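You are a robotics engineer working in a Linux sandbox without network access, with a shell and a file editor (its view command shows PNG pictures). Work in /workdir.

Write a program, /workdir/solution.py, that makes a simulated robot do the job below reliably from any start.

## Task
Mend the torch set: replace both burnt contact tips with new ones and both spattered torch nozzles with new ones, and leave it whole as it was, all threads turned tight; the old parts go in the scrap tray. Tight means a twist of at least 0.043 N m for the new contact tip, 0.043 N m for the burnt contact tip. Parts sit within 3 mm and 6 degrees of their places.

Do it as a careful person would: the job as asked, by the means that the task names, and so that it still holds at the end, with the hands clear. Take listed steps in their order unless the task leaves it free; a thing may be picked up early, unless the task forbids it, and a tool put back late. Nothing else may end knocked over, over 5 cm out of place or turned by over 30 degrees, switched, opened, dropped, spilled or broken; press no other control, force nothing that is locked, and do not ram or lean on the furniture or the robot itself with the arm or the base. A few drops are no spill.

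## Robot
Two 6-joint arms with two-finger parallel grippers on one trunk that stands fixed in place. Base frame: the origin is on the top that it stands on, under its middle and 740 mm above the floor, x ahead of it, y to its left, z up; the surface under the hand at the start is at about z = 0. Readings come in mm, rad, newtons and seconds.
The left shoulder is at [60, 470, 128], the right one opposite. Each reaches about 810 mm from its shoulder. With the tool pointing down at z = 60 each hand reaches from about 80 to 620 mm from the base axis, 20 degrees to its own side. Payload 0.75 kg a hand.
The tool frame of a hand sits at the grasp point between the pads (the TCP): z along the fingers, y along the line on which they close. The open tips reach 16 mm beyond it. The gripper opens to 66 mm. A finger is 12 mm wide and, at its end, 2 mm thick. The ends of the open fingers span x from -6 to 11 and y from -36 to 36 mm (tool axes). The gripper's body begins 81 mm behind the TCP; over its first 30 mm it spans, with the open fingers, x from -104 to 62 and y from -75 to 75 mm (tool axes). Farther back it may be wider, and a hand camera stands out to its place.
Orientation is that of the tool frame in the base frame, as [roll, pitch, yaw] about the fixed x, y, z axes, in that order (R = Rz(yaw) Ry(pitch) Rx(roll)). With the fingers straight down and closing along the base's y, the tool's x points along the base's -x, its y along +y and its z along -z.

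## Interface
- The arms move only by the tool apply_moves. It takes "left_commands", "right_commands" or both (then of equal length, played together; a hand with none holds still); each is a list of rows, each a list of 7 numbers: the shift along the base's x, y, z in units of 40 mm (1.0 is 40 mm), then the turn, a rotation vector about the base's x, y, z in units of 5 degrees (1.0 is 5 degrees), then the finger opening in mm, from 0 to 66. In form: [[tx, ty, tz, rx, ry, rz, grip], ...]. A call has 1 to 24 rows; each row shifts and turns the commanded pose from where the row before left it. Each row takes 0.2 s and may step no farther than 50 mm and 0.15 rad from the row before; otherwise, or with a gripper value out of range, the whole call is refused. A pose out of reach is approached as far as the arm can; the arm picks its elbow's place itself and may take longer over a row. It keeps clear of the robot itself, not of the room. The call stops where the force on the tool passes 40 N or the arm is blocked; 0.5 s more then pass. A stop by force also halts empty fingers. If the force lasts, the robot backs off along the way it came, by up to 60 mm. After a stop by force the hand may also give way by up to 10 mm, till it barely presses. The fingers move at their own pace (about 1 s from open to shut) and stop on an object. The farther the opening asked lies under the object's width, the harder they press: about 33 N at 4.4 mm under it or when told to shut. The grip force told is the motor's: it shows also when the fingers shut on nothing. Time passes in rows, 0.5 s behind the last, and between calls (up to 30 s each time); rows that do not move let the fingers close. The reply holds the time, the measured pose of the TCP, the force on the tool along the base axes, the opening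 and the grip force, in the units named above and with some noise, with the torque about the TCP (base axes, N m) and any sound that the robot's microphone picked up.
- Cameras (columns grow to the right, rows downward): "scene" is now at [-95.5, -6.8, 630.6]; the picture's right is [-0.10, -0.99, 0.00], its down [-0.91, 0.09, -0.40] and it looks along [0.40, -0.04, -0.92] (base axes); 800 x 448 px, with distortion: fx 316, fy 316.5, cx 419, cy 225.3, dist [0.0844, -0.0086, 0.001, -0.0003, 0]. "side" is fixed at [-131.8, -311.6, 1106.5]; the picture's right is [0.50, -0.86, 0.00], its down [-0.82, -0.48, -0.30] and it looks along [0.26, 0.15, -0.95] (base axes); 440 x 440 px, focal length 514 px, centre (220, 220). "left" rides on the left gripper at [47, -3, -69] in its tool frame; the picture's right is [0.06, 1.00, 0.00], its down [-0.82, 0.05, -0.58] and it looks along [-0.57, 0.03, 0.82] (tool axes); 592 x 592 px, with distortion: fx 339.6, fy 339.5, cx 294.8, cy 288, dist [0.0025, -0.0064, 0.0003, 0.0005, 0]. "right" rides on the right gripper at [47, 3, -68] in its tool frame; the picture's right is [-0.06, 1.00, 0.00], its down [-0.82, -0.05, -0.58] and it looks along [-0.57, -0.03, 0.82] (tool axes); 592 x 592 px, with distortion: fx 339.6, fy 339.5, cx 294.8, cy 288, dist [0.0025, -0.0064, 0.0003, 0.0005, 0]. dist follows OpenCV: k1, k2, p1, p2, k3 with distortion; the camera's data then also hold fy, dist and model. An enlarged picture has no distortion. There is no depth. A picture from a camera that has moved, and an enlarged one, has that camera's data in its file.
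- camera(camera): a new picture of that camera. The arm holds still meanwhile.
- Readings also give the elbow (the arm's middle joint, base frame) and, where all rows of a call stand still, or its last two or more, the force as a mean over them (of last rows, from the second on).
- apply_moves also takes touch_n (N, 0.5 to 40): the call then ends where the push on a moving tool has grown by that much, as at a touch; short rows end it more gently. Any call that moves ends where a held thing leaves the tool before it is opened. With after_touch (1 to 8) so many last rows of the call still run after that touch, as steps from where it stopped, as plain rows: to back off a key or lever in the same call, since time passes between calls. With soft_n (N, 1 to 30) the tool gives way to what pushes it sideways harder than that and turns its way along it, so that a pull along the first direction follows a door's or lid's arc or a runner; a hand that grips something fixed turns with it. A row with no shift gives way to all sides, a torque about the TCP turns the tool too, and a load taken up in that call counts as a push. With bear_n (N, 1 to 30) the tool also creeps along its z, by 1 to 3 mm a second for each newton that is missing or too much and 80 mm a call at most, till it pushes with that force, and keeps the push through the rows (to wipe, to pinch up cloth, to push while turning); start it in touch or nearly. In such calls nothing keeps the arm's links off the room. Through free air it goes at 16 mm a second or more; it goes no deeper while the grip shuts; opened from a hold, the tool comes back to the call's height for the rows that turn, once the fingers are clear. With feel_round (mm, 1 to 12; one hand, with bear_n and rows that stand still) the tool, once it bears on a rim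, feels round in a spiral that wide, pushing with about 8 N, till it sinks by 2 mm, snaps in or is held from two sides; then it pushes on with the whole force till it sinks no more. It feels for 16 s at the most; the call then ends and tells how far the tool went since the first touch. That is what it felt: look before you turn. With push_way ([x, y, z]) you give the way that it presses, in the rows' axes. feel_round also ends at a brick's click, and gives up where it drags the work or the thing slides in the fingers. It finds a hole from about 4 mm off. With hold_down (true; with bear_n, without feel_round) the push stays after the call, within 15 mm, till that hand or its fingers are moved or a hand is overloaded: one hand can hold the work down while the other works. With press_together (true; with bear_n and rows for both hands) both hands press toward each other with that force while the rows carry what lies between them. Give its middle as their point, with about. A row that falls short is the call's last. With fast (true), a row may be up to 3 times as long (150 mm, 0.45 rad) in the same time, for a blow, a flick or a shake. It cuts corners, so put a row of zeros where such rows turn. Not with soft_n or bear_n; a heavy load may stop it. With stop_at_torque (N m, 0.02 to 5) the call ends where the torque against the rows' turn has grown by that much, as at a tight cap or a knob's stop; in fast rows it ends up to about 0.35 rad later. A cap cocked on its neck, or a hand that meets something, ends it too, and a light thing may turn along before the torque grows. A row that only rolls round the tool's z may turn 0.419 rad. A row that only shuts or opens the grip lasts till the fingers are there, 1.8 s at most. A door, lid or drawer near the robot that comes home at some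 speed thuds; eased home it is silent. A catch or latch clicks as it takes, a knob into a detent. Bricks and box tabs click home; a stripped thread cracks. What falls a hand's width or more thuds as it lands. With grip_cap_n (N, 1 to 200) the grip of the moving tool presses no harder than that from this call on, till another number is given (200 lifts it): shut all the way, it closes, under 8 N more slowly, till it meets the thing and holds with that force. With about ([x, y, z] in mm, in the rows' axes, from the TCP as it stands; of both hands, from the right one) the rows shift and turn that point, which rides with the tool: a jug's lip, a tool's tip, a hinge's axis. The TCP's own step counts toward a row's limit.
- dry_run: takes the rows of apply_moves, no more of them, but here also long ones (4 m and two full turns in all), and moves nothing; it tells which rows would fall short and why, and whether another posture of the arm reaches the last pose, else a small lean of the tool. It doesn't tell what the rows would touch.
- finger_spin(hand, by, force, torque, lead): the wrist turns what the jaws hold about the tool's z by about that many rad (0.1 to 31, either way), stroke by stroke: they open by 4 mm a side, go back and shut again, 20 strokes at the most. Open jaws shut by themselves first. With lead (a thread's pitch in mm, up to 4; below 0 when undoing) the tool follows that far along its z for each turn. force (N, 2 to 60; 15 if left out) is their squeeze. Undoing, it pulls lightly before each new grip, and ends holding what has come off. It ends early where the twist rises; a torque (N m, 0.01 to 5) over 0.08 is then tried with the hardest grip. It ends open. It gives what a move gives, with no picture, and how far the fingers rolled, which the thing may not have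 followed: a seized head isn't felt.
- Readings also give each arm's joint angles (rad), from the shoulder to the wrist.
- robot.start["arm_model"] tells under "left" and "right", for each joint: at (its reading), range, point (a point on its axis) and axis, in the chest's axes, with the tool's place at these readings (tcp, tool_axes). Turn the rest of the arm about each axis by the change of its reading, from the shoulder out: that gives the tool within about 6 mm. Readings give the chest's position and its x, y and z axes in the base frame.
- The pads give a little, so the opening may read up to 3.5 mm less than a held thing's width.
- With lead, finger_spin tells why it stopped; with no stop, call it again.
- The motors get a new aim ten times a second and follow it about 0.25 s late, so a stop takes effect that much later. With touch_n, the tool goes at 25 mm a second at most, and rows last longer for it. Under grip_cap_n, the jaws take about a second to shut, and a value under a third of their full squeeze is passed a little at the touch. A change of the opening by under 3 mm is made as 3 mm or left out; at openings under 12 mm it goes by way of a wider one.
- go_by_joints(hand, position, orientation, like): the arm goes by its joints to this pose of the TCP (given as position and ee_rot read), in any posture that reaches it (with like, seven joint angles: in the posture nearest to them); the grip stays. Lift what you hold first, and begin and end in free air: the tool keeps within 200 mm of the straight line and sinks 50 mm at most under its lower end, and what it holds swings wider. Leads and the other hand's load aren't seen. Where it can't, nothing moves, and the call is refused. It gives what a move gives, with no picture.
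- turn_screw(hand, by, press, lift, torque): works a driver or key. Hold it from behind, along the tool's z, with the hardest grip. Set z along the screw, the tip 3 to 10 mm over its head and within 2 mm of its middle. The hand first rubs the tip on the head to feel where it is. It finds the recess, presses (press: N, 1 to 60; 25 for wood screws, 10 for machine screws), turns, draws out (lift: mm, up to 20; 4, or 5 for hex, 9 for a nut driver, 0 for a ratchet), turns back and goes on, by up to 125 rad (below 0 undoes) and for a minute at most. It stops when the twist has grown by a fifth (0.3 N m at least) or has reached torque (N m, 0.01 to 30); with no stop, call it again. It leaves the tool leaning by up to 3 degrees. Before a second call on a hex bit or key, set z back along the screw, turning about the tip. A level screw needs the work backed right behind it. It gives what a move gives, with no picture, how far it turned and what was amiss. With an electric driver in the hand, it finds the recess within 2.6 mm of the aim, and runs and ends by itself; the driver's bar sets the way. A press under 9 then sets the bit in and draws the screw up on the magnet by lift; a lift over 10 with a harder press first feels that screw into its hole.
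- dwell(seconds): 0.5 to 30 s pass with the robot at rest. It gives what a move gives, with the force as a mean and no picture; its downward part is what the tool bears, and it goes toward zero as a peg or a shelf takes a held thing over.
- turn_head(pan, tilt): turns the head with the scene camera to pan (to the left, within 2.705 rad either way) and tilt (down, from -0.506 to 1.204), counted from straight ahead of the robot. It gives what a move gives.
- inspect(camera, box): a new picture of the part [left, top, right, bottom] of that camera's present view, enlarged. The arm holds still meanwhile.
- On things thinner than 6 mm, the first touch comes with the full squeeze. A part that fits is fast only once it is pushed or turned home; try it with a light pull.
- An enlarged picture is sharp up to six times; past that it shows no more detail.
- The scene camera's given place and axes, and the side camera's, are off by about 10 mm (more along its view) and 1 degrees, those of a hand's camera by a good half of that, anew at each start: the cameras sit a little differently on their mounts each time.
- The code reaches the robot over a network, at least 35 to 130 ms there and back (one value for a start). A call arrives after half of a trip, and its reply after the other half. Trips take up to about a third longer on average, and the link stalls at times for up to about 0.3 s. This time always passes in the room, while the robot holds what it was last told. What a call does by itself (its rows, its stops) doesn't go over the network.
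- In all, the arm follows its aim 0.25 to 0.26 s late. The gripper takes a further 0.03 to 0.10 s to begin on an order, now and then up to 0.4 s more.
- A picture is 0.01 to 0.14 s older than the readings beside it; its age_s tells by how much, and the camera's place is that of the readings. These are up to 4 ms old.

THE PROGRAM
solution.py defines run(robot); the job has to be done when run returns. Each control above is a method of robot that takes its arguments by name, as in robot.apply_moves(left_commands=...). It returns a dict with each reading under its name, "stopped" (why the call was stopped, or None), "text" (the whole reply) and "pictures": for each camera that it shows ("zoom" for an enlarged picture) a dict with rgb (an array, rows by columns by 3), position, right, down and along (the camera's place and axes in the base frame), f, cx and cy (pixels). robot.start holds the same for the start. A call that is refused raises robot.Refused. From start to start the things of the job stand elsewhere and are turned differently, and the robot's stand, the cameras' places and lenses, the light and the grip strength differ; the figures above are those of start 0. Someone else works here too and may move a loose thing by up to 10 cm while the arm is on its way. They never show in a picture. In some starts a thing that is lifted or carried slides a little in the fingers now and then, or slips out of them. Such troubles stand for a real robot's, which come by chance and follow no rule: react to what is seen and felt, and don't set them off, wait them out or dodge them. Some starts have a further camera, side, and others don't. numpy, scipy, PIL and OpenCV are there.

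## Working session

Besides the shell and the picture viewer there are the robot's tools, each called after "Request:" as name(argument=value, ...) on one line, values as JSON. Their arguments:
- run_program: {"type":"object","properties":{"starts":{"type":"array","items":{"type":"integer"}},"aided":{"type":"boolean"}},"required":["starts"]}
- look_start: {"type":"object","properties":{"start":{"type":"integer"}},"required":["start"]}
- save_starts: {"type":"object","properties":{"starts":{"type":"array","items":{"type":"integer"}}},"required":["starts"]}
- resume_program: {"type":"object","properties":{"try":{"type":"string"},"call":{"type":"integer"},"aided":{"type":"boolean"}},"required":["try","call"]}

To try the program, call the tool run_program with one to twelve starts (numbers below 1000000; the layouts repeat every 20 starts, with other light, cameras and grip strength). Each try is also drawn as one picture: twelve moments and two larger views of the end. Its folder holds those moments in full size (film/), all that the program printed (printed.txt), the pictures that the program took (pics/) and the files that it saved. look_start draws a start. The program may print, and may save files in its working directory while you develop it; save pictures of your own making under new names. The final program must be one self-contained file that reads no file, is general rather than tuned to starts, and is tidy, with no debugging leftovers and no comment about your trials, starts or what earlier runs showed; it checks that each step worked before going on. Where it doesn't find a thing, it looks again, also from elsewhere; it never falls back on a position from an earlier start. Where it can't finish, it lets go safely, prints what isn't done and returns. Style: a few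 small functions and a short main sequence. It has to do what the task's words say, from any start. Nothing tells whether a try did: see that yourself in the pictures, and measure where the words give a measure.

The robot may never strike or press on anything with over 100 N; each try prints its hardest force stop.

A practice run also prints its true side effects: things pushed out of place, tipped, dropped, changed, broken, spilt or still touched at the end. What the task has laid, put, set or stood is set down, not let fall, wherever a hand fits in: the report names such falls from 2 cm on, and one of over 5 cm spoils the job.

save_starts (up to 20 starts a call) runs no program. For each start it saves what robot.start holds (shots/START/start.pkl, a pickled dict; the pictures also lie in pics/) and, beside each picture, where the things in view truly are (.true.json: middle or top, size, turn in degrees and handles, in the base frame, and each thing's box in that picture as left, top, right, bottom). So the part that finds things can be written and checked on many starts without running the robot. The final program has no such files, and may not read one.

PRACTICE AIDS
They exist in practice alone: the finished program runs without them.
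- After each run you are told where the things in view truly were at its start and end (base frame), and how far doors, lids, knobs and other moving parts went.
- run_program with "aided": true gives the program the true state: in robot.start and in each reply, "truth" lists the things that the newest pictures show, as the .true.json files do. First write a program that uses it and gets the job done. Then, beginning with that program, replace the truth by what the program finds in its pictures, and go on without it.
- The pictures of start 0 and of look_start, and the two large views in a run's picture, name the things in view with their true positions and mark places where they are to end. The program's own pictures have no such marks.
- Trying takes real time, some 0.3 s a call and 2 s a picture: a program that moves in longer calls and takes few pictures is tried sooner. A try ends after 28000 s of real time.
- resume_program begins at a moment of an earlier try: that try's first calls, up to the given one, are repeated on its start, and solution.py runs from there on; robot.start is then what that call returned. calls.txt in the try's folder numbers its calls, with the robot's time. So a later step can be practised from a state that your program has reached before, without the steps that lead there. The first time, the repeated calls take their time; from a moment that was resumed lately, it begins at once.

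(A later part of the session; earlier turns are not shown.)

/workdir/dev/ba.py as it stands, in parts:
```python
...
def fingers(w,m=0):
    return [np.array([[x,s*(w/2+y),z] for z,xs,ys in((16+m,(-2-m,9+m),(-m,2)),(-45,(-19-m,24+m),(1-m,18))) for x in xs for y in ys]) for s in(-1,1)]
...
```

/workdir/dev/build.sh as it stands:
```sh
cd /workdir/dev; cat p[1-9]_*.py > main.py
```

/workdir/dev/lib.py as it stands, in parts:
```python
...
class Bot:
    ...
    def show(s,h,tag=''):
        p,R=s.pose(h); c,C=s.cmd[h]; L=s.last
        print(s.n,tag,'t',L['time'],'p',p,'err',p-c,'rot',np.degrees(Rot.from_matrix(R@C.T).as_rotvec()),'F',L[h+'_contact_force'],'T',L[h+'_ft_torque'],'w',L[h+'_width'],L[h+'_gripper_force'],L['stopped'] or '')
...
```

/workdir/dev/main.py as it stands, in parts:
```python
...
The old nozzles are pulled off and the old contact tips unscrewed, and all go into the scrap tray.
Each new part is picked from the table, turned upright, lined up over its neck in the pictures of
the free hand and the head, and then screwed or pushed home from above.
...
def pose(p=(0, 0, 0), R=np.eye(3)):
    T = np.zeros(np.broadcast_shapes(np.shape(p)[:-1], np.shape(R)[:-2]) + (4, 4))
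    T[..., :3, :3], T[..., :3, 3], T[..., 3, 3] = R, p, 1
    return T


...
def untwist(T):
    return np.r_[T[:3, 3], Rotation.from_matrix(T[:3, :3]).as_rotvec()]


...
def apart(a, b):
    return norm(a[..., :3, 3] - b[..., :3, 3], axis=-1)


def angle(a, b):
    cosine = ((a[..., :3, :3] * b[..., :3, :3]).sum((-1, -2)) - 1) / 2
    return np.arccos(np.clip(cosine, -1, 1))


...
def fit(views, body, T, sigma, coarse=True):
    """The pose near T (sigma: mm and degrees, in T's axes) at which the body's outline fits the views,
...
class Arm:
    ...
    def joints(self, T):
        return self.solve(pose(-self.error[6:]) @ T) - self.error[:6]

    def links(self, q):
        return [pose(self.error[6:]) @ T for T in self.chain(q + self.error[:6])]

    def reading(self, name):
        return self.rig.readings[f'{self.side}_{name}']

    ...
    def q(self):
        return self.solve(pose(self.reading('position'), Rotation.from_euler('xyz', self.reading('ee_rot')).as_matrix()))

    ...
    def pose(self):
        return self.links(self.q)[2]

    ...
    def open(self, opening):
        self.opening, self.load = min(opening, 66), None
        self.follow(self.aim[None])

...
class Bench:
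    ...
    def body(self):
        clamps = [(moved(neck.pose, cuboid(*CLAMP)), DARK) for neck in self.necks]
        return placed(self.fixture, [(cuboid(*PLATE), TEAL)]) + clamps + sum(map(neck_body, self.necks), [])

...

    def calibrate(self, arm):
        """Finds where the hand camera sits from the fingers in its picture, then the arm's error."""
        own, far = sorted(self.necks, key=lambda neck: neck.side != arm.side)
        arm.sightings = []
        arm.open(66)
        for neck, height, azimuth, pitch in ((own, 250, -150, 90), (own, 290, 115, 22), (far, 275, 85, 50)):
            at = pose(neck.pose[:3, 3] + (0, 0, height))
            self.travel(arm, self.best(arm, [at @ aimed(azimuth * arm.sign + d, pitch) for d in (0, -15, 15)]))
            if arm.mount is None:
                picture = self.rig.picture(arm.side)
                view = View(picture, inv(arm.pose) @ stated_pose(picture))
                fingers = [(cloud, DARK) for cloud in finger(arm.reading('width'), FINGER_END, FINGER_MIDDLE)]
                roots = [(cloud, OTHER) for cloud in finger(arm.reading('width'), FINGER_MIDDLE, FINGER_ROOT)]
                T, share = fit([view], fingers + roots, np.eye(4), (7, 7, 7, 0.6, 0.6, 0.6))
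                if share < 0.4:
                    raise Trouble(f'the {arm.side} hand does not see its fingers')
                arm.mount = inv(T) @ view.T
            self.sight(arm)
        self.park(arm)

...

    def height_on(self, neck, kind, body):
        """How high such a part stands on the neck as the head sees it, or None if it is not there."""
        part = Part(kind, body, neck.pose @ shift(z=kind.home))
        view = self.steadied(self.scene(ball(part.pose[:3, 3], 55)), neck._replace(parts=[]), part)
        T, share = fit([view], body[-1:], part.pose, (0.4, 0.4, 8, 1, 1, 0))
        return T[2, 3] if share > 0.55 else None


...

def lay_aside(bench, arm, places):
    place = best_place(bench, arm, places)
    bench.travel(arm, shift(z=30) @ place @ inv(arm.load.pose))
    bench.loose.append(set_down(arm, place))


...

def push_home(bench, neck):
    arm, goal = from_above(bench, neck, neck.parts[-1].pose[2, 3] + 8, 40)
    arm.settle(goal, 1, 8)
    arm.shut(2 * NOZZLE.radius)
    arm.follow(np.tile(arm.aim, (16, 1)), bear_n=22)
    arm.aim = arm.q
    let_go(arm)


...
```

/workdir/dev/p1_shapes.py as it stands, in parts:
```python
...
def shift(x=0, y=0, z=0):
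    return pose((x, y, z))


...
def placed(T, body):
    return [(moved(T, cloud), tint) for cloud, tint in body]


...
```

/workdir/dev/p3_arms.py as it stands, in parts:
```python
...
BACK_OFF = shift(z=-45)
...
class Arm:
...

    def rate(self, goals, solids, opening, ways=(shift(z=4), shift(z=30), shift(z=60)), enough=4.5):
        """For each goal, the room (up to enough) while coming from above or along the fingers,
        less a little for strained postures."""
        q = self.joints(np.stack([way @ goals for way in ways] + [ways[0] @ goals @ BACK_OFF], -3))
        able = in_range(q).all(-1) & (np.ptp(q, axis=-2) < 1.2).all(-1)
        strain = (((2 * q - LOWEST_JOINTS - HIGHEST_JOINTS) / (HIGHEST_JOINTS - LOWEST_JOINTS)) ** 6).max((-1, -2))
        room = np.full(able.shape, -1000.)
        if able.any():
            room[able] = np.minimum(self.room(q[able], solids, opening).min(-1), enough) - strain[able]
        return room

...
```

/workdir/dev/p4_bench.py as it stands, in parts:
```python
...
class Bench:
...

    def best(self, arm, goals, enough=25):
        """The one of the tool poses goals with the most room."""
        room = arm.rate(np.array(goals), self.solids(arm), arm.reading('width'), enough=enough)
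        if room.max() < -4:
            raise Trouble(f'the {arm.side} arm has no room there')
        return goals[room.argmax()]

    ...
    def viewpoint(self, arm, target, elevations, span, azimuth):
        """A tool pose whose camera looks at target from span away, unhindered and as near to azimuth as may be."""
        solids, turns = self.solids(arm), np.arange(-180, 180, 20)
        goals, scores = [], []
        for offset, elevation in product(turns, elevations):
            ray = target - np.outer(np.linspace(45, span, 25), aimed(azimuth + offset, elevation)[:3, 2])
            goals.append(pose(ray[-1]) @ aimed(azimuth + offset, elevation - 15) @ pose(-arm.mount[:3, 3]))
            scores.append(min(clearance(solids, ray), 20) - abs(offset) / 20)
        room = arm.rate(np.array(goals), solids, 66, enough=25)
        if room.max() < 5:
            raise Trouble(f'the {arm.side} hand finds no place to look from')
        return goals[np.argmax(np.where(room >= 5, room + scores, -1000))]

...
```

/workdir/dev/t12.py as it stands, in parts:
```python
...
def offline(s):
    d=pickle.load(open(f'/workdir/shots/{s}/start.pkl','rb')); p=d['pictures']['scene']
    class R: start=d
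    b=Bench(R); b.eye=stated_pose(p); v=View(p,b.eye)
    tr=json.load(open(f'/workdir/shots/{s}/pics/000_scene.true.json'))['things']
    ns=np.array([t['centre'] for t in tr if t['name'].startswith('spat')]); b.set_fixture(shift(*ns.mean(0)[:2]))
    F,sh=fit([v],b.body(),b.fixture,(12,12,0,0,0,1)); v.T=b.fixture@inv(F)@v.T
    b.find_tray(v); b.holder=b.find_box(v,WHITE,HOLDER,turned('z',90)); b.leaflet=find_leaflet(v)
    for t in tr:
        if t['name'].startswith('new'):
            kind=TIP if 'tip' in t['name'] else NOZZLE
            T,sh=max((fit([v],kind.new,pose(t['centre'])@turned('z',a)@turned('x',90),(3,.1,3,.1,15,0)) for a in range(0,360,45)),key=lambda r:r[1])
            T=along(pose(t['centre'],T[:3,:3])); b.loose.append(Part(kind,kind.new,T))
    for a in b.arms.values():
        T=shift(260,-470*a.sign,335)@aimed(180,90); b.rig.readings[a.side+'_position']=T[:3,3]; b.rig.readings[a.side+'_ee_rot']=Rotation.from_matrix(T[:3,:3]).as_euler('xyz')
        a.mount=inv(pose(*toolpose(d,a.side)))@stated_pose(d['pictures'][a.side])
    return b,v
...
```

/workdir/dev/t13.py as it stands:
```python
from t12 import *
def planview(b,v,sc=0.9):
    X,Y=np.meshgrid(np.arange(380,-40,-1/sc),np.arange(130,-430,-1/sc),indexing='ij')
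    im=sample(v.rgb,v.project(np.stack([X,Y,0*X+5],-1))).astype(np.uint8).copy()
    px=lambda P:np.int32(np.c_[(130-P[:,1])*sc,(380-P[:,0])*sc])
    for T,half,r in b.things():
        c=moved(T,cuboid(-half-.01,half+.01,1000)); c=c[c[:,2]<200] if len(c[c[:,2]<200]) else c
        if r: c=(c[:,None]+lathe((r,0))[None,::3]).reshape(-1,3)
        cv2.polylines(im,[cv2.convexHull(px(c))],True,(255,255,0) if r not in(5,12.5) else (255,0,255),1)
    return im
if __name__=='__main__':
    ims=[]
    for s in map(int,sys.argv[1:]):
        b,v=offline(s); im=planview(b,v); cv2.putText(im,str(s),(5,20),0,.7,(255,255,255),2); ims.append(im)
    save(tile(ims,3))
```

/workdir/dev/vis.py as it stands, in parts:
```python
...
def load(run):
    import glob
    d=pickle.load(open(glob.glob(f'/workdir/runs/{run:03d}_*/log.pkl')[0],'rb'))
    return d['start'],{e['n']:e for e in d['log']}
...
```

View /workdir/dev/m.png

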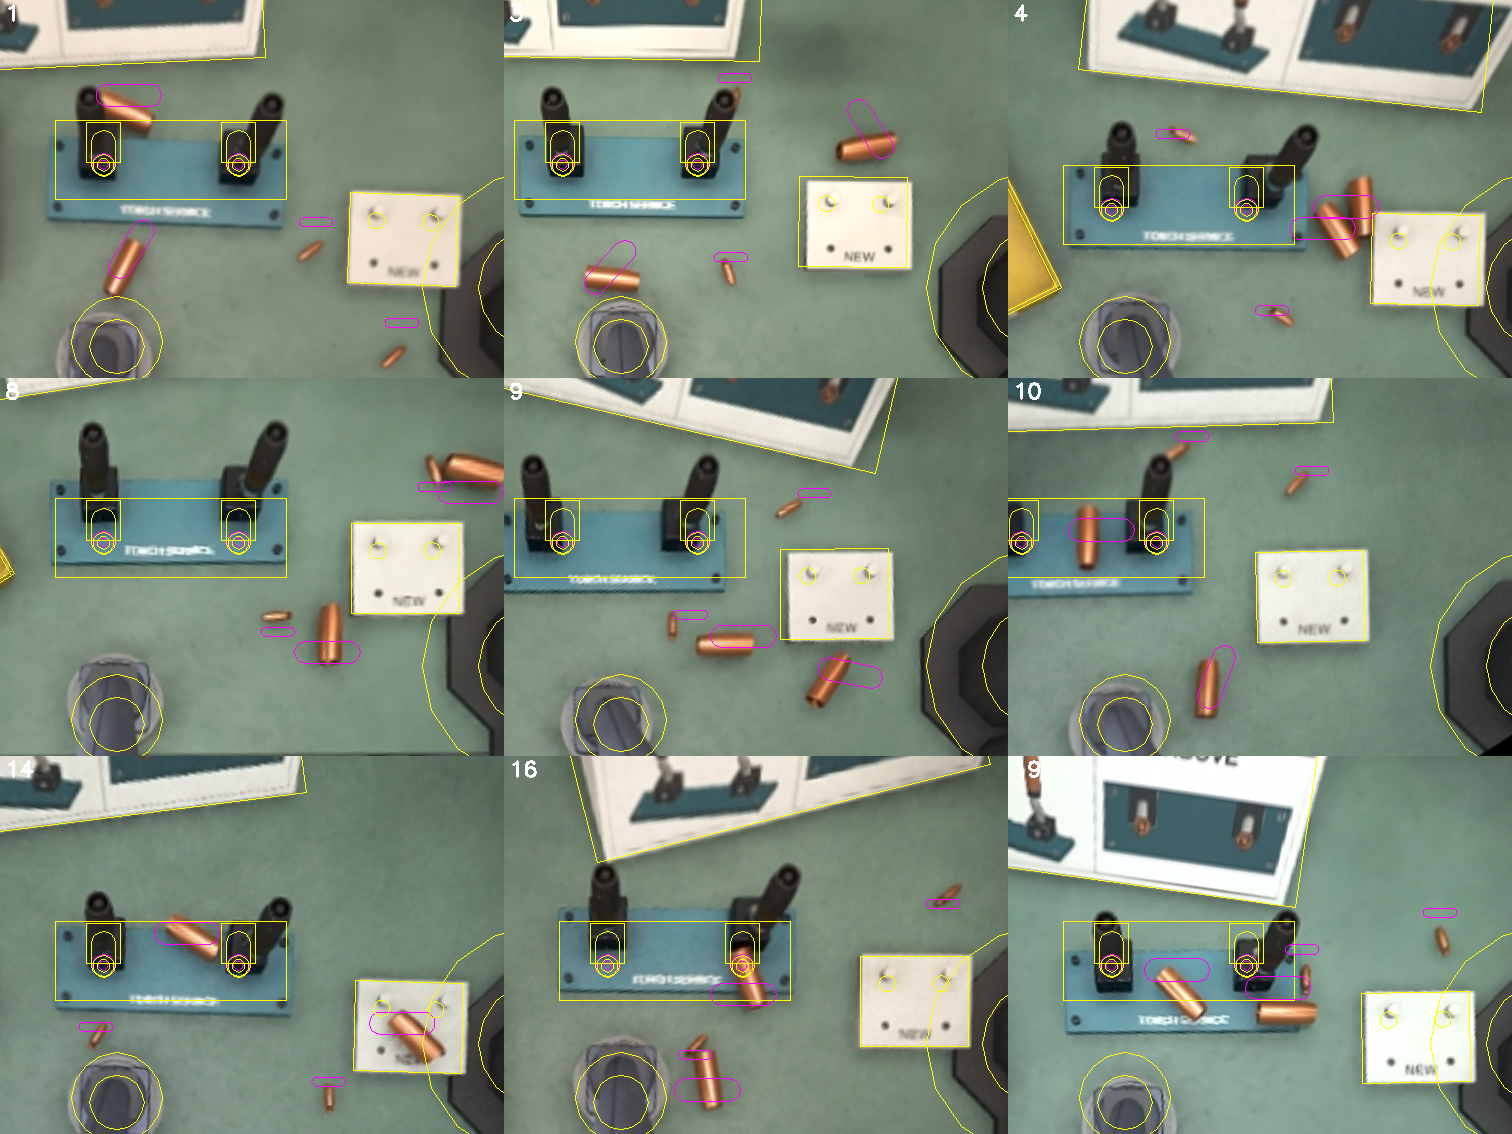

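```bash
cd /workdir/dev; python - <<'E'
s=open('t12.py').read()
s=s.replace("F,sh=fit([v],b.body(),b.fixture,(12,12,0,0,0,1))","F,sh=fit([v],placed(inv(b.fixture),b.body()),b.fixture,(15,15,5,0,0,1))")
s=s.replace("(3,.1,3,.1,15,0)","(5,.1,5,.1,15,0)")
open('t12.py','w').write(s)
E
export OMP_NUM_THREADS=1; (python t12.py 0 10 > o1.txt 2>&1 &) ; python t12.py 10 20 > o2.txt 2>&1; sleep 10; cat o1.txt o2.txt | cut -d'|' -f2 | awk '{print NR-1, $0}' | sed -E 's/[cn]\[4\.[0-9][^ ]* 4\.[0-9][^ ]*\]//g'; python t13.py 1 3 4 8 10 14 16 17 19
```

```text
0   n[3.9r/-0u/35 3.9r/-0u/35]   3s
1      4s
2      3s
3  c[-0.6r/25d/20 -0.6r/25d/20 R4.2r/45u/20] n[1.6l/25u/35 1.6l/25u/35]   5s
4   n[-8.7r/25u/35 -8.7r/25u/35 R-1.9r/0d/66]  n[-10.0r/12u/35 -10.0r/12u/35 R-4.9r/0u/65] 5s
5      5s
6   n[3.0r/25d/35 3.0r/25d/35]   3s
7      3s
8  c[-5.4r/-0u/20 -5.4r/-0u/20 R-4.0r/-45u/20]    4s
9    c[-8.5r/25u/20 -8.5r/25u/20 R4.4r/-30u/20]  5s
10    c[-18.2r/-0u/20 -18.2r/-0u/20 R0.0r/0u/42] n[-6.7l/-0d/35 -6.7l/-0d/35 R-5.3r/0d/65] 6s
11      3s
12      4s
13      3s
14  c[-14.8l/25d/20 -14.8l/25d/20 R-6.7r/0u/42] n[1.0r/-0u/35 1.0r/-0u/35 R1.0r/-0u/35]   7s
15  c[1.0l/25d/15 1.0l/25d/15 R1.4r/15u/20]    5s
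16   n[-9.6l/-0d/35 -4.3l/-0d/35 R-0.2r/0d/65]  n[-9.4r/12u/35 -9.4r/12u/35 R2.4r/0u/65] 6s
17  c[-9.1r/12u/20 -9.1r/12u/20 R4.5r/0u/42] n[2.9l/25u/35 2.9l/25u/35]  n[-3.7l/12u/35 -3.7l/12u/35 R4.0r/-30d/35] 6s
18     n[-7.0l/12d/35 -7.0l/12d/35 R2.4r/0d/65] 6s
19   n[3.6r/-0u/35 -0.0l/-0u/35 R3.6r/-0u/35] c[3.9r/12d/20 3.9r/12d/20] n[-10.0r/25d/35 -10.0r/25d/35 R2.5r/0u/65] 7s
```

View /workdir/dev/m.png

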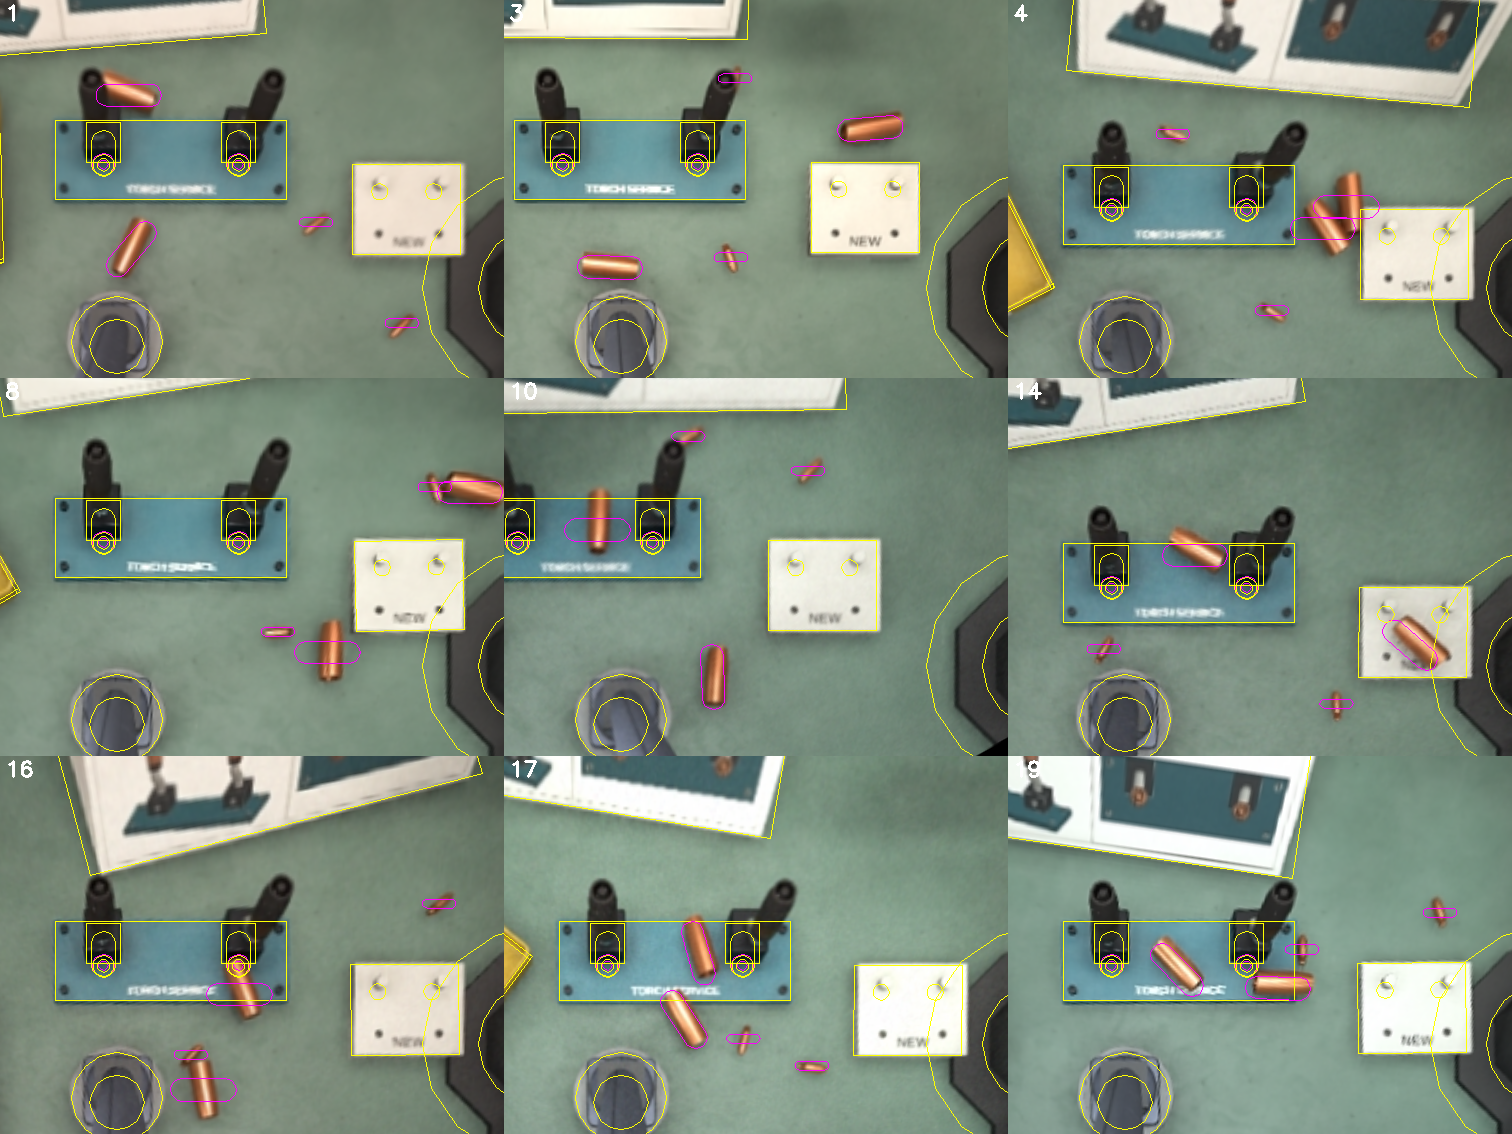

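```bash
df -h /workdir | tail -1; cd /workdir; ls runs/011_start1/pics | head -4; cat > dev/rec.py <<'E'
"""Development wrapper: records calls, logs the program's steps to log.txt, can replay an earlier try up to a call."""
import sys, pickle, time, traceback, functools, io, contextlib, os
import numpy as np, cv2
np.set_printoptions(precision=1, suppress=True, linewidth=220)
class Done(BaseException): pass
def pack(reply):
    r=dict(reply)
    if r.get('pictures'):
        r['pictures']={k:{**p,'rgb':cv2.imencode('.png',np.asarray(p['rgb']),[cv2.IMWRITE_PNG_COMPRESSION,1])[1]} for k,p in r['pictures'].items()}
    return r
def unpack(reply):
    r=dict(reply)
    if r.get('pictures'):
        r['pictures']={k:{**p,'rgb':cv2.imdecode(p['rgb'],cv2.IMREAD_COLOR)} for k,p in r['pictures'].items()}
    return r
def read(folder):
    out=[]
    with open(folder+'/rec.pkl','rb') as f:
        while True:
            try: out.append(pickle.load(f))
            except Exception: return out
class Refused(Exception): pass
class Recorder:
    def __init__(s,robot,replay=None,upto=0,out='.'):
        s.robot=robot; s.n=0; s.Refused=robot.Refused if robot else Refused; s.old=read(replay) if replay else None; s.upto=upto
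        s.start=unpack(s.old[0][2]) if replay else robot.start
        s.f=open(out+'/rec.pkl','wb') if robot else None; s.logf=open(out+'/log.txt','w'); s.t=0; s.truth={}; s.depth=0; s.last=s.start
        if s.f: pickle.dump(('start',{},pack(s.start)),s.f)
    def log(s,*a): print(s.n,f't{s.t:.0f}',' '*s.depth,*a,file=s.logf,flush=True)
    def __getattr__(s,name):
        def call(**k):
            if s.old and s.n<s.upto:
                if s.n+1>=len(s.old): raise Done
                nm,kk,r=s.old[s.n+1]
                if nm!=name: s.log('DIVERGED',nm,name); raise Done
                s.n+=1
                if s.f: pickle.dump((nm,kk,r),s.f)
                if 'refused' in r: raise s.Refused(r['refused'])
                r=unpack(r)
            else:
                if not s.robot: raise Done
                try: r=getattr(s.robot,name)(**k)
                except s.Refused as e:
                    s.n+=1; pickle.dump((name,k,{'refused':str(e)}),s.f); s.log('REFUSED',name,e); raise
                s.n+=1; pickle.dump((name,k,pack(r)),s.f); s.f.flush()
            s.t=r.get('time',s.t); s.last=r
            if r.get('stopped'): s.log('STOP',r['stopped'][:200])
            for l in r.get('text','').split('\n'):
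                if 'heard' in l or 'sound' in l or 'fell short' in l: s.log('TEXT',l[:150])
            return r
        return call
def dv(m,a,b):
    v=m.untwist(m.inv(a)@b); return np.r_[v[:3],np.degrees(v[3:])]
def instrument(m,R):
    def wrap(owner,name,show=None,enter=None):
        f=getattr(owner,name,None)
        if f is None: return
        @functools.wraps(f)
        def g(*a,**k):
            if enter: R.log('>',name,enter(*a,**k)); R.depth+=1
            try: r=f(*a,**k)
            except m.Trouble as e:
                if not getattr(e,'seen',0): R.log('TROUBLE',name,e); e.seen=1
                raise
            finally:
                if enter: R.depth-=1
            if show:
                t=show(r,*a,**k)
                if t is not None: R.log(name,t)
            return r
        setattr(owner,name,g)
    P=lambda T:T[:3,3]
    wrap(m,'fit',lambda r,v,b,T,*a,**k:f'{r[1]:.2f} {dv(m,T,r[0])} at {P(r[0])}')
    wrap(m.Arm,'learn',lambda r,a,T:f'{a.side} err {a.error[:6]*1e3} {a.error[6:]} res {[round(float(m.apart(a.links(q)[2],T)),1) for q,T in a.sightings[-5:]]}')
    wrap(m.Arm,'glide',lambda r,a,T,*x,**k:f"{a.side[0]} {P(T)} miss {P(a.pose)-P(T)} {np.degrees(m.angle(a.pose,T)):.1f} dq {((a.q-a.joints(T))*1e3).round()} F {a.reading('contact_force')}")
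    wrap(m.Arm,'roll',lambda r,a,x,*y,**k:f"{x:.1f} q6 {a.q[5]:.2f} p {P(a.pose)} Tz {a.reading('ft_torque')[2]} F {a.reading('contact_force')} w {a.reading('width')}")
    wrap(m.Arm,'shut',lambda r,a,*x,**k:f"w {a.reading('width')} f {a.reading('gripper_force')} p {P(a.pose)}")
    wrap(m.Arm,'travel',None,lambda a,T,*x,**k:f'{a.side} {P(T)} z {T[:3,2].round(1)} q {a.joints(T)}')
    wrap(m,'plan',lambda r,*a,**k:'none' if r.arm is None else f'room {r.room:.1f} {r.arm.side} {P(r.part.pose)} toolz {(r.part.pose@r.grasp.tool)[:3,2]} w {r.grasp.width} o {r.grasp.opening}')
    wrap(m,'watch',lambda r,*a,**k:f'{P(r)} lean {np.degrees(r[:2,2])}')
    wrap(m.Bench,'height_on',lambda r,*a,**k:f'{r}')
    wrap(m.Bench,'survey',lambda r,b,*a,**k:f"tray {None if b.tray is None else P(b.tray)} holder {None if b.holder is None else P(b.holder)} leaflet {b.leaflet and P(b.leaflet[0])} "+' '.join(f'{p.kind.name[0]}{P(p.pose)}{p.pose[:3,2]}' for p in b.loose),lambda *a,**k:'')
    for n in('scrap','renew'): wrap(m,n,None,lambda b,neck,kind:f'{neck.side} {kind.name}')
    for n in('prepare','pick','grab','put_on','discard','lay_aside','unscrew','tighten','push_home','recover'): wrap(m,n,None,lambda *a,**k:'')
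    for n in('locate','calibrate','search'): wrap(m.Bench,n,None,lambda *a,**k:'')
def load_main(path='/workdir/dev/main.py'):
    import types
    src=open(path).read(); m=types.ModuleType('main'); m.__file__=path; sys.modules['main']=m; exec(compile(src,path,'exec'),m.__dict__); return m,src
def go(robot,entry=None,replay=None,upto=0,out='.',path='/workdir/dev/main.py'):
    m,src=load_main(path); R=Recorder(robot,replay,upto,out); instrument(m,R); t0=time.time()
    if robot: open(out+'/main_copy.py','w').write(src)
    try: (entry or (lambda m,R:m.run(R)))(m,R)
    except Done: pass
    except Exception as e:
        R.log(traceback.format_exc()); print('CRASH',repr(e)[:150])
    R.log('END real',round(time.time()-t0))
    return m,R
E
cat > solution.py <<'E'
import sys; sys.path.insert(0,'/workdir/dev')
import rec
def run(robot): rec.go(robot)
E
```

```text
/dev/vda        252G  2.1G   80G   3% /
000_left.json
000_left.png
000_right.json
000_right.png
```

Request:
run_program(starts=[0], aided=true)

```text
start 0: the program ran to its end; ended at 23 s after 43 calls; force stops 0; side effects: none; picture: runs/013_start0/film.png
truly, at the start (base frame, mm): new contact tip middle [266.0, -418.0, 5.0], turned -3.0 degrees; new torch nozzle middle [65.0, -224.0, 13.0], turned 151.0 degrees; new contact tip middle [232.0, -341.0, 5.0], turned 101.0 degrees; new torch nozzle middle [220.0, -262.0, 13.0], turned -6.0 degrees; burnt contact tip middle [147.0, 15.0, 149.0], turned -90.0 degrees; burnt contact tip middle [147.0, -135.0, 149.0], turned -90.0 degrees; spattered torch nozzle middle [147.0, 15.0, 135.0], turned -90.0 degrees; spattered torch nozzle middle [147.0, -135.0, 135.0], turned -90.0 degrees; scrap tray top [24.0, 219.0, 4.0], turned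 -84.0 degrees; tripod work light middle [99.0, 856.0, -40.0], turned 90.0 degrees
truly, at the end (base frame, mm): new contact tip middle [266.0, -418.0, 5.0], turned -3.0 degrees; new torch nozzle middle [65.0, -224.0, 13.0], turned 151.0 degrees; new contact tip middle [232.0, -341.0, 5.0], turned 101.0 degrees; new torch nozzle middle [220.0, -262.0, 13.0], turned -6.0 degrees; burnt contact tip middle [147.0, 15.0, 149.0], turned -90.0 degrees; burnt contact tip middle [147.0, -135.0, 149.0], turned -90.0 degrees; spattered torch nozzle middle [147.0, 15.0, 135.0], turned -90.0 degrees; spattered torch nozzle middle [147.0, -135.0, 135.0], turned -90.0 degrees; scrap tray top [24.0, 219.0, 4.0], turned -84.0 degrees; tripod work light middle [99.0, 856.0, -40.0], turned 90.0 degrees
prepare: the left arm has no room there
prepare: the left arm has no room there
prepare: the left arm has no room there
prepare: the left arm has no room there
CRASH Trouble('prepare')
```

```bash
cd /workdir; head -32 runs/013_start0/log.txt | cut -c1-260
```

```text
0 t0  > prepare 
0 t0   > locate 
0 t0    > travel right [ 260. -470.  335.] z [-0.  0. -1.] q [-0.  -0.5  1.6  0.   2.  -0. ]
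3 t4     glide r [ 260. -470.  335.] miss [-0.4 -0.3  1.2] 0.7 dq [ 0. -7.  1. -2. -6.  0.] F [-1.3, -1.4, -0.4]
6 t5    fit 0.45 [-15.8   3.1 -16.8   0.    3.2  -0.6] at [155.4 -65.9 -16.8]
6 t5    fit 0.95 [  5.3  -3.  -16.6  -0.2   0.6  -0.7] at [144.9 -65.8 -16.6]
6 t5   > survey 
7 t5    fit 0.71 [ 1.2 -2.  -0.  -0.   0.  -5.1] at [ 33.6 217.2  -0. ]
7 t5    fit 0.76 [ 2.  -0.7 -0.   0.  -0.  -0.5] at [ 100.7 -323.    -0. ]
9 t5    fit 0.66 [-2.  -1.4 -5.5 -4.  -4.9 -0. ] at [ 222.5 -267.    11.1]
9 t5    fit 1.00 [ 1.6 -0.8  6.  -0.1 -7.2  0. ] at [ 222.1 -267.5   11.7]
10 t5    fit 1.00 [-2.8 -0.8 -4.   2.1 -0.5  0. ] at [  68.  -227.4   11.7]
10 t5    fit 0.66 [ 3.1 -1.6  4.5 -0.9 -0.3  0. ] at [  68.  -228.    10.9]
11 t5    fit 0.85 [ 0.5  1.5 -0.8  3.   0.2  0. ] at [ 230.7 -344.8    6.5]
11 t5    fit 0.96 [-0.5  1.7  0.5 -2.9  0.1 -0. ] at [ 230.6 -344.6    6.7]
12 t5    fit 0.84 [ 1.1  0.9 -0.8 -2.2  4.8  0. ] at [ 264.5 -421.7    5.9]
12 t5    fit 0.92 [-1.1  1.1  0.3  0.2  6.  -0. ] at [ 264.1 -421.6    6.1]
12 t5   survey tray [ 33.6 217.2  -0. ] holder [ 100.7 -323.    -0. ] leaflet [352.3  18.3   0. ] n[ 222.1 -267.5   11.7][-0.1 -1.   0. ] n[  68.  -227.4   11.7][ 0.5  0.9 -0. ] c[ 230.6 -344.6    6.7][ 0.2 -1.   0.1] c[ 264.1 -421.6    6.1][ 1.  -0.1 -0. ]
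12 t5   > calibrate 
13 t9    TROUBLE calibrate the left arm has no room there
13 t9  > recover 
13 t9  > prepare 
13 t9   > locate 
16 t10    fit 0.46 [-15.8   3.1 -16.9   0.    3.3  -0.6] at [155.4 -65.9 -16.9]
16 t10    fit 0.95 [  5.2  -3.  -16.6  -0.2   0.6  -0.7] at [144.8 -65.8 -16.6]
16 t10   > survey 
17 t10    fit 0.74 [ 1.4 -1.6 -0.  -0.   0.  -5. ] at [ 33.6 217.7  -0. ]
17 t10    fit 0.76 [ 2.4 -0.7 -0.   0.  -0.  -0.4] at [ 100.7 -322.6   -0. ]
19 t10    fit 1.00 [-2.6 -0.7 -3.7  2.1 -0.5  0. ] at [  68.  -227.    11.8]
19 t10    fit 0.65 [ 2.8 -1.1  4.1 -1.2 -0.4  0. ] at [  67.9 -227.5   11.4]
20 t10    fit 0.66 [ 0.9 -2.4  1.7 -4.1  4.9  0. ] at [ 222.9 -267.1   10.1]
20 t10    fit 0.99 [-1.3 -1.6 -1.3 -0.3  2.6  0. ] at [ 222.5 -267.5   10.9]
```

```bash
cd /workdir/dev; python - <<'E'
s=open('p3_arms.py').read()
old=s[s.index("    def rate("):s.index("        able = in_range")]
new='''    def rate(self, goals, solids, opening, close=True):
        """For each goal, the room there up to what is enough, less a little for strained postures.
        Goals close to things are rated with the ways in from above and along the fingers."""
        poses = [shift(z=z) @ goals for z in (4, 30, 60)] + [shift(z=4) @ goals @ BACK_OFF] if close else [goals]
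        q, enough = self.joints(np.stack(poses, -3)), 4.5 if close else 25
'''
s=s.replace(old,new)
open('p3_arms.py','w').write(s)
s=open('p4_bench.py').read()
s=s.replace("def best(self, arm, goals, enough=25):","def best(self, arm, goals):").replace("arm.reading('width'), enough=enough)","66, False)").replace("solids, 66, enough=25)","solids, 66, False)")
open('p4_bench.py','w').write(s)
E
sh build.sh
```

```text
(no output)
```

Request:
run_program(starts=[0], aided=true)

```text
start 0: the program ran to its end; ended at 1232 s after 814 calls; force stops 0; side effects: none; picture: runs/014_start0/film.png
truly, at the start (base frame, mm): new contact tip middle [266.0, -418.0, 5.0], turned -3.0 degrees; new torch nozzle middle [65.0, -224.0, 13.0], turned 151.0 degrees; new contact tip middle [232.0, -341.0, 5.0], turned 101.0 degrees; new torch nozzle middle [220.0, -262.0, 13.0], turned -6.0 degrees; burnt contact tip middle [147.0, 15.0, 149.0], turned -90.0 degrees; burnt contact tip middle [147.0, -135.0, 149.0], turned -90.0 degrees; spattered torch nozzle middle [147.0, 15.0, 135.0], turned -90.0 degrees; spattered torch nozzle middle [147.0, -135.0, 135.0], turned -90.0 degrees; scrap tray top [24.0, 219.0, 4.0], turned -84.0 degrees; tripod work light middle [99.0, 856.0, -40.0], turned 90.0 degrees
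truly, at the end (base frame, mm): new contact tip middle [147.0, 15.0, 149.0], turned -176.0 degrees; new torch nozzle middle [147.0, 15.0, 135.0], turned 178.0 degrees; new contact tip middle [147.0, -135.0, 149.0], turned -73.0 degrees; new torch nozzle middle [147.0, -135.0, 135.0], turned 24.0 degrees; burnt contact tip middle [76.0, 224.0, 20.0], turned 56.0 degrees; burnt contact tip middle [83.0, 181.0, 20.0], turned 58.0 degrees; spattered torch nozzle middle [-12.0, 172.0, 34.0], turned -117.0 degrees; spattered torch nozzle middle [31.0, 219.0, 34.0], turned -149.0 degrees; scrap tray top [24.0, 219.0, 4.0], turned -84.0 degrees; tripod work light middle [99.0, 856.0, -40.0], turned 90.0 degrees
renew: the nozzle does not go on the neck
renew: the nozzle does not go on the neck
```

```bash
cd /workdir; wc -l runs/014_start0/log.txt; tail -1 runs/014_start0/log.txt; sed -n 18,100p runs/014_start0/log.txt | cut -c1-170 | sed -E 's/ +/ /g'
```

```text
925 runs/014_start0/log.txt
814 t1232  END real 1281
12 t5 survey tray [ 33.4 217.5 -0. ] holder [ 100.4 -322.8 -0. ] leaflet [353.3 16.6 0. ] n[ 221.9 -267.3 11.5][-0.1 -1. -0. ] n[ 67.7 -227.2 11.8][ 0.5 0.
12 t5 > calibrate 
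13 t9 > travel left [152. 11.2 250. ] z [-0. 0. -1.] q [-1.4 0.4 0.9 -0. 1.8 -0.8]
16 t15 glide l [152. 11.2 250. ] miss [-0.6 0.1 4.4] 0.6 dq [-0. -5. -7. -2. 2. 1.] F [0.5, -2.0, 2.1]
17 t15 fit 0.80 [ 1.7 0. -7.8 0.3 0.5 0. ] at [ 1.7 0. -7.8]
18 t15 fit 0.85 [10.8 -6.7 -6.7 4.5 0.9 -2.3] at [138.7 10.9 261.1]
18 t15 learn left err [-6.3 3.3 2.1 66.9 40.6 51.1] [ 4.9 -9.5 -4.4] res [0.0]
18 t15 > travel left [152. 11.2 290. ] z [-0.6 -0.7 -0.4] q [-1. 0. 1.7 -1.3 1.2 -1.5]
21 t21 glide l [152. 11.2 290. ] miss [-0.4 0.6 1.9] 0.4 dq [-1. -7. 0. 4. -4. -2.] F [-1.1, 0.3, 0.2]
22 t21 fit 0.92 [-2.6 1.6 1.9 0.7 0.4 1.4] at [149.8 12.2 288.8]
22 t21 learn left err [-20. 8.4 2.9 68.9 36.5 26.7] [11.6 -7.8 1.4] res [3.5, 0.2]
22 t21 > travel left [ 150. -138.7 275. ] z [-0.1 -0.6 -0.8] q [-1.3 0.5 0.9 -0.3 1.1 -2.7]
25 t26 glide l [ 150. -138.7 275. ] miss [-1. 1.9 2.9] 0.3 dq [ -1. -11. 10. -2. -3. 2.] F [1.0, -3.9, 1.5]
26 t26 fit 0.94 [ 1.8 -3.2 -0.9 0.3 0.1 -0.5] at [ 152. -138.1 279.7]
26 t26 learn left err [-20.9 7.5 3.1 63.6 39.1 35.7] [10.5 -6.8 -0.8] res [2.0, 2.8, 0.2]
26 t26 > travel left [260. 470. 335.] z [-0. 0. -1.] q [ 0.1 -0.5 1.7 -0.1 1.9 0. ]
29 t33 glide l [260. 470. 335.] miss [-0.5 0.3 1.8] 0.4 dq [-1. -3. -5. 3. 2. 3.] F [0.1, -0.1, -0.2]
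29 t33 > calibrate 
30 t34 > travel right [ 150. -138.7 250. ] z [-0. -0. -1.] q [ 1.3 -0.1 1.6 0. 1.6 0.8]
33 t39 glide r [ 150. -138.7 250. ] miss [0.3 1.1 0.2] 0.1 dq [ 1. 5. -6. -1. 2. 2.] F [1.1, 2.1, 1.7]
34 t39 fit 0.67 [-0.6 2.4 6.2 -0.1 -0.5 0.1] at [-0.6 2.4 6.2]
35 t39 fit 0.93 [ 1.7 3.3 -2.2 -0.1 0.5 -3.2] at [ 147.2 -135.6 252.4]
35 t39 learn right err [-7.9 -0.1 0.1 -7.5 -4.6 46.5] [-1.3 -1.9 -2.2] res [0.0]
35 t39 > travel right [ 150. -138.7 290. ] z [-0.6 0.7 -0.4] q [ 0.7 -0.2 2. 1.2 1.5 1.3]
38 t46 glide r [ 150. -138.7 290. ] miss [-0.1 -0.7 1.8] 0.6 dq [-0. -7. -2. -4. -3. 2.] F [1.5, 1.6, 1.8]
39 t46 fit 0.94 [-2.1 -0.6 -0.1 0.3 0.3 0.1] at [ 150. -140.6 289.9]
39 t46 learn right err [-11.4 1.1 1.5 -9.7 -8.2 40.8] [-3.2 -0.8 0.8] res [2.6, 0.2]
39 t46 > travel right [152. 11.2 275. ] z [-0.1 0.6 -0.8] q [1.3 0. 1.5 0.4 1. 2.5]
42 t50 glide r [152. 11.2 275. ] miss [0.8 1.1 2.8] 0.6 dq [ 1. -0. -7. -5. -2. 1.] F [-0.2, 1.2, 1.2]
43 t50 fit 0.94 [ 2.2 -0.2 -0.1 -0. 0.1 0. ] at [152.3 13.9 279.3]
43 t50 learn right err [-13.7 0.5 1.2 -8.2 -4.5 38.3] [-3.2 -1.5 -0.8] res [1.0, 1.7, 0.1]
43 t50 > travel right [ 260. -470. 335.] z [-0. 0. -1.] q [ 0. -0.4 1.6 0. 2. -0. ]
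46 t57 glide r [ 260. -470. 335.] miss [-0.5 0.1 2. ] 0.5 dq [ 0. -4. -4. 0. 1. -2.] F [0.5, 0.0, 1.7]
46 t57 > scrap right nozzle
46 t57 > survey 
47 t57 fit 0.71 [ 1.2 -1.7 -0. -0. 0. -5.1] at [ 33.4 217.6 -0. ]
47 t57 fit 0.76 [ 2.3 -0.4 -0. 0. -0. -0.4] at [ 100.4 -322.7 -0. ]
49 t57 fit 0.64 [-3.2 -1.5 3.6 -5.1 -4.4 0. ] at [ 222.2 -266.9 11. ]
49 t57 fit 1.00 [ 3. -1.3 -3. -0.2 -7.3 0. ] at [ 222. -267.5 11.2]
50 t57 fit 1.00 [-2.6 -0.8 -4. 2.1 -0.5 -0. ] at [ 67.7 -227.2 11.7]
50 t57 fit 0.65 [ 2.8 -1.5 4.4 -1.1 -0.4 0. ] at [ 67.7 -227.8 11. ]
51 t57 fit 0.83 [ 0.5 1.1 -1. 1.2 0.7 0. ] at [ 230.7 -345.1 6.1]
51 t57 fit 0.96 [-0.6 1.4 0.6 -1.6 0.6 -0. ] at [ 230.5 -344.7 6.4]
52 t57 fit 0.84 [ 0.9 0.9 -0.6 -3.6 4. 0. ] at [ 264.4 -421.5 5.9]
52 t57 fit 0.94 [-0.8 1.2 -0.3 -0.4 6.6 -0. ] at [ 263.6 -421.3 6.2]
52 t57 survey tray [ 33.4 217.6 -0. ] holder [ 100.4 -322.7 -0. ] leaflet [350.3 18.1 0. ] n[ 222. -267.5 11.2][-0.1 -1. 0. ] n[ 67.7 -227.2 11.7][ 0.5 0
52 t57 plan room 4.4 left [ 150. -138.7 135. ] toolz [-0. -0.6 -0.8] w 25.0 o 41.0
53 t61 > travel left [ 150.4 -113.5 179.9] z [-0. -0.6 -0.8] q [-1.4 0.4 1.3 -0.2 0.8 0.2]
56 t68 glide l [ 150.4 -113.5 179.9] miss [ 0.1 0.5 -5.9] 0.9 dq [-1. 9. -1. 5. 6. -2.] F [-0.1, -0.6, -0.2]
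57 t68 fit 0.79 [-0.3 -1.8 -0.3 -0.6 -0.1 -0.4] at [ 148.6 -113. 174.3]
57 t68 learn left err [-23.5 5.9 4.7 56.5 42.1 42.8] [14.9 -7.3 -1.4] res [1.1, 0.8, 1.6, 0.2]
57 t68 > grab 
59 t71 glide l [ 150.2 -123.8 165.1] miss [-0.3 0.6 -2. ] 0.4 dq [ 1. 2. 0. -3. 5. 5.] F [-0.3, -1.3, -0.5]
60 t72 glide l [ 150.2 -123.8 165.1] miss [ 0.8 -0.4 2.7] 0.6 dq [ 1. -5. 2. 1. -7. -0.] F [0.0, -3.5, 1.2]
61 t74 glide l [ 150.2 -123.8 165.1] miss [ 0.6 1.2 -1.7] 0.4 dq [ 0. 0. 3. 5. 3. -2.] F [0.6, -0.2, 0.5]
62 t75 glide l [ 150.2 -123.8 165.1] miss [ 0.6 -0.9 2.2] 0.3 dq [-0. -0. -5. 3. 1. -2.] F [-0.1, -2.6, 0.4]
63 t76 glide l [ 150.2 -123.8 165.1] miss [-0.2 2.6 -4.7] 0.7 dq [-0. -1. 13. 2. -1. -1.] F [-0.8, 0.8, -1.1]
64 t78 glide l [ 150.2 -123.8 165.1] miss [-0.6 0.7 -2. ] 0.2 dq [-1. -1. 7. -1. -4. -3.] F [-0.8, -0.6, -0.6]
65 t80 glide l [ 150. -139.3 143. ] miss [-0.7 -0.6 0.5] 0.1 dq [-1. 1. -3. 0. 1. -1.] F [1.0, -1.3, 0.0]
66 t82 shut w 24.1 f 32.6 p [ 150. -139.8 143.5]
67 t85 TEXT heard: pop
67 t85 glide l [ 150. -139.3 223. ] miss [ 1. 0.4 -0.3] 0.4 dq [ 0. 2. -4. 6. 6. -4.] F [-0.7, 3.3, -2.9]
67 t85 > discard 
67 t85 > travel left [ 33. 217.3 102. ] z [-0.5 -0.3 -0.8] q [-1.3 -0.4 2.5 -0.8 0.9 1.7]
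68 t87 glide l [ 151. -138.8 233.1] miss [ 0.4 -0.9 -1. ] 0.2 dq [-0. 6. -8. 3. 5. -1.] F [0.3, -3.9, -0.2]
71 t92 glide l [ 33. 217.3 102. ] miss [ 1.1 -2.5 1.5] 0.3 dq [ 0. 3. -8. 2. -1. -4.] F [0.4, 0.1, -0.7]
72 t92 fit 0.76 [ 0.1 3.5 -0. 0. 0. -0.2] at [ 33.2 221.1 -0. ]
73 t95 glide l [ 33. 217.3 52. ] miss [ 0.9 -2.5 0.5] 0.7 dq [ -6. -1. -5. 5. -11. -7.] F [-0.6, 0.6, -2.3]
74 t96 glide l [ 33. 217.3 41.5] miss [ 1.6 -3.4 1.4] 0.5 dq [ 3. 3. -9. -2. 0. 6.] F [-0.4, -2.1, 4.4]
76 t100 glide l [ 57. 227.8 79.5] miss [ 1.3 -2.2 1.5] 0.3 dq [ -1. 2. -10. 5. 2. -4.] F [0.1, -0.2, 0.1]
76 t100 > scrap left nozzle
76 t100 > survey 
76 t100 > travel left [260. 470. 335.] z [-0. 0. -1.] q [ 0.1 -0.5 1.7 -0.1 1.9 -0. ]
77 t102 glide l [ 58.3 225.5 208.1] miss [1.2 1.2 1. ] 0.8 dq [-1. -9. -1. 11. -1. -4.] F [0.5, 0.3, -0.5]
80 t109 glide l [260. 470. 335.] miss [0.5 0.6 1.5] 0.4 dq [-1. 1. -6. 4. 1. -3.] F [-0.6, -0.4, -2.3]
81 t109 fit 0.71 [ 1.1 -2. -0. -0. 0. -5. ] at [ 33.4 217.2 -0. ]
81 t109 fit 0.76 [ 2.3 -0.4 -0. 0. -0. -0.5] at [ 100.4 -322.7 -0. ]
83 t109 fit 0.66 [-3.1 -1.4 3.7 -4.8 -4.5 -0. ] at [ 222.1 -266.8 11.1]
83 t109 fit 1.00 [ 3. -1.3 -3. -0.1 -7.2 0. ] at [ 222. -267.5 11.2]
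84 t109 fit 1.00 [-2.5 -0.7 -4. 2. -0.5 0. ] at [ 67.7 -227.2 11.8]
84 t109 fit 0.65 [ 2.8 -1.5 4.5 -1.1 -0.4 0. ] at [ 67.7 -227.8 11. ]
85 t109 fit 0.83 [ 0.6 1.2 -0.9 1.7 0.7 0. ] at [ 230.6 -345. 6.2]
85 t109 fit 0.95 [-0.6 1.4 0.6 -2. 0.5 -0. ] at [ 230.5 -344.7 6.4]
```

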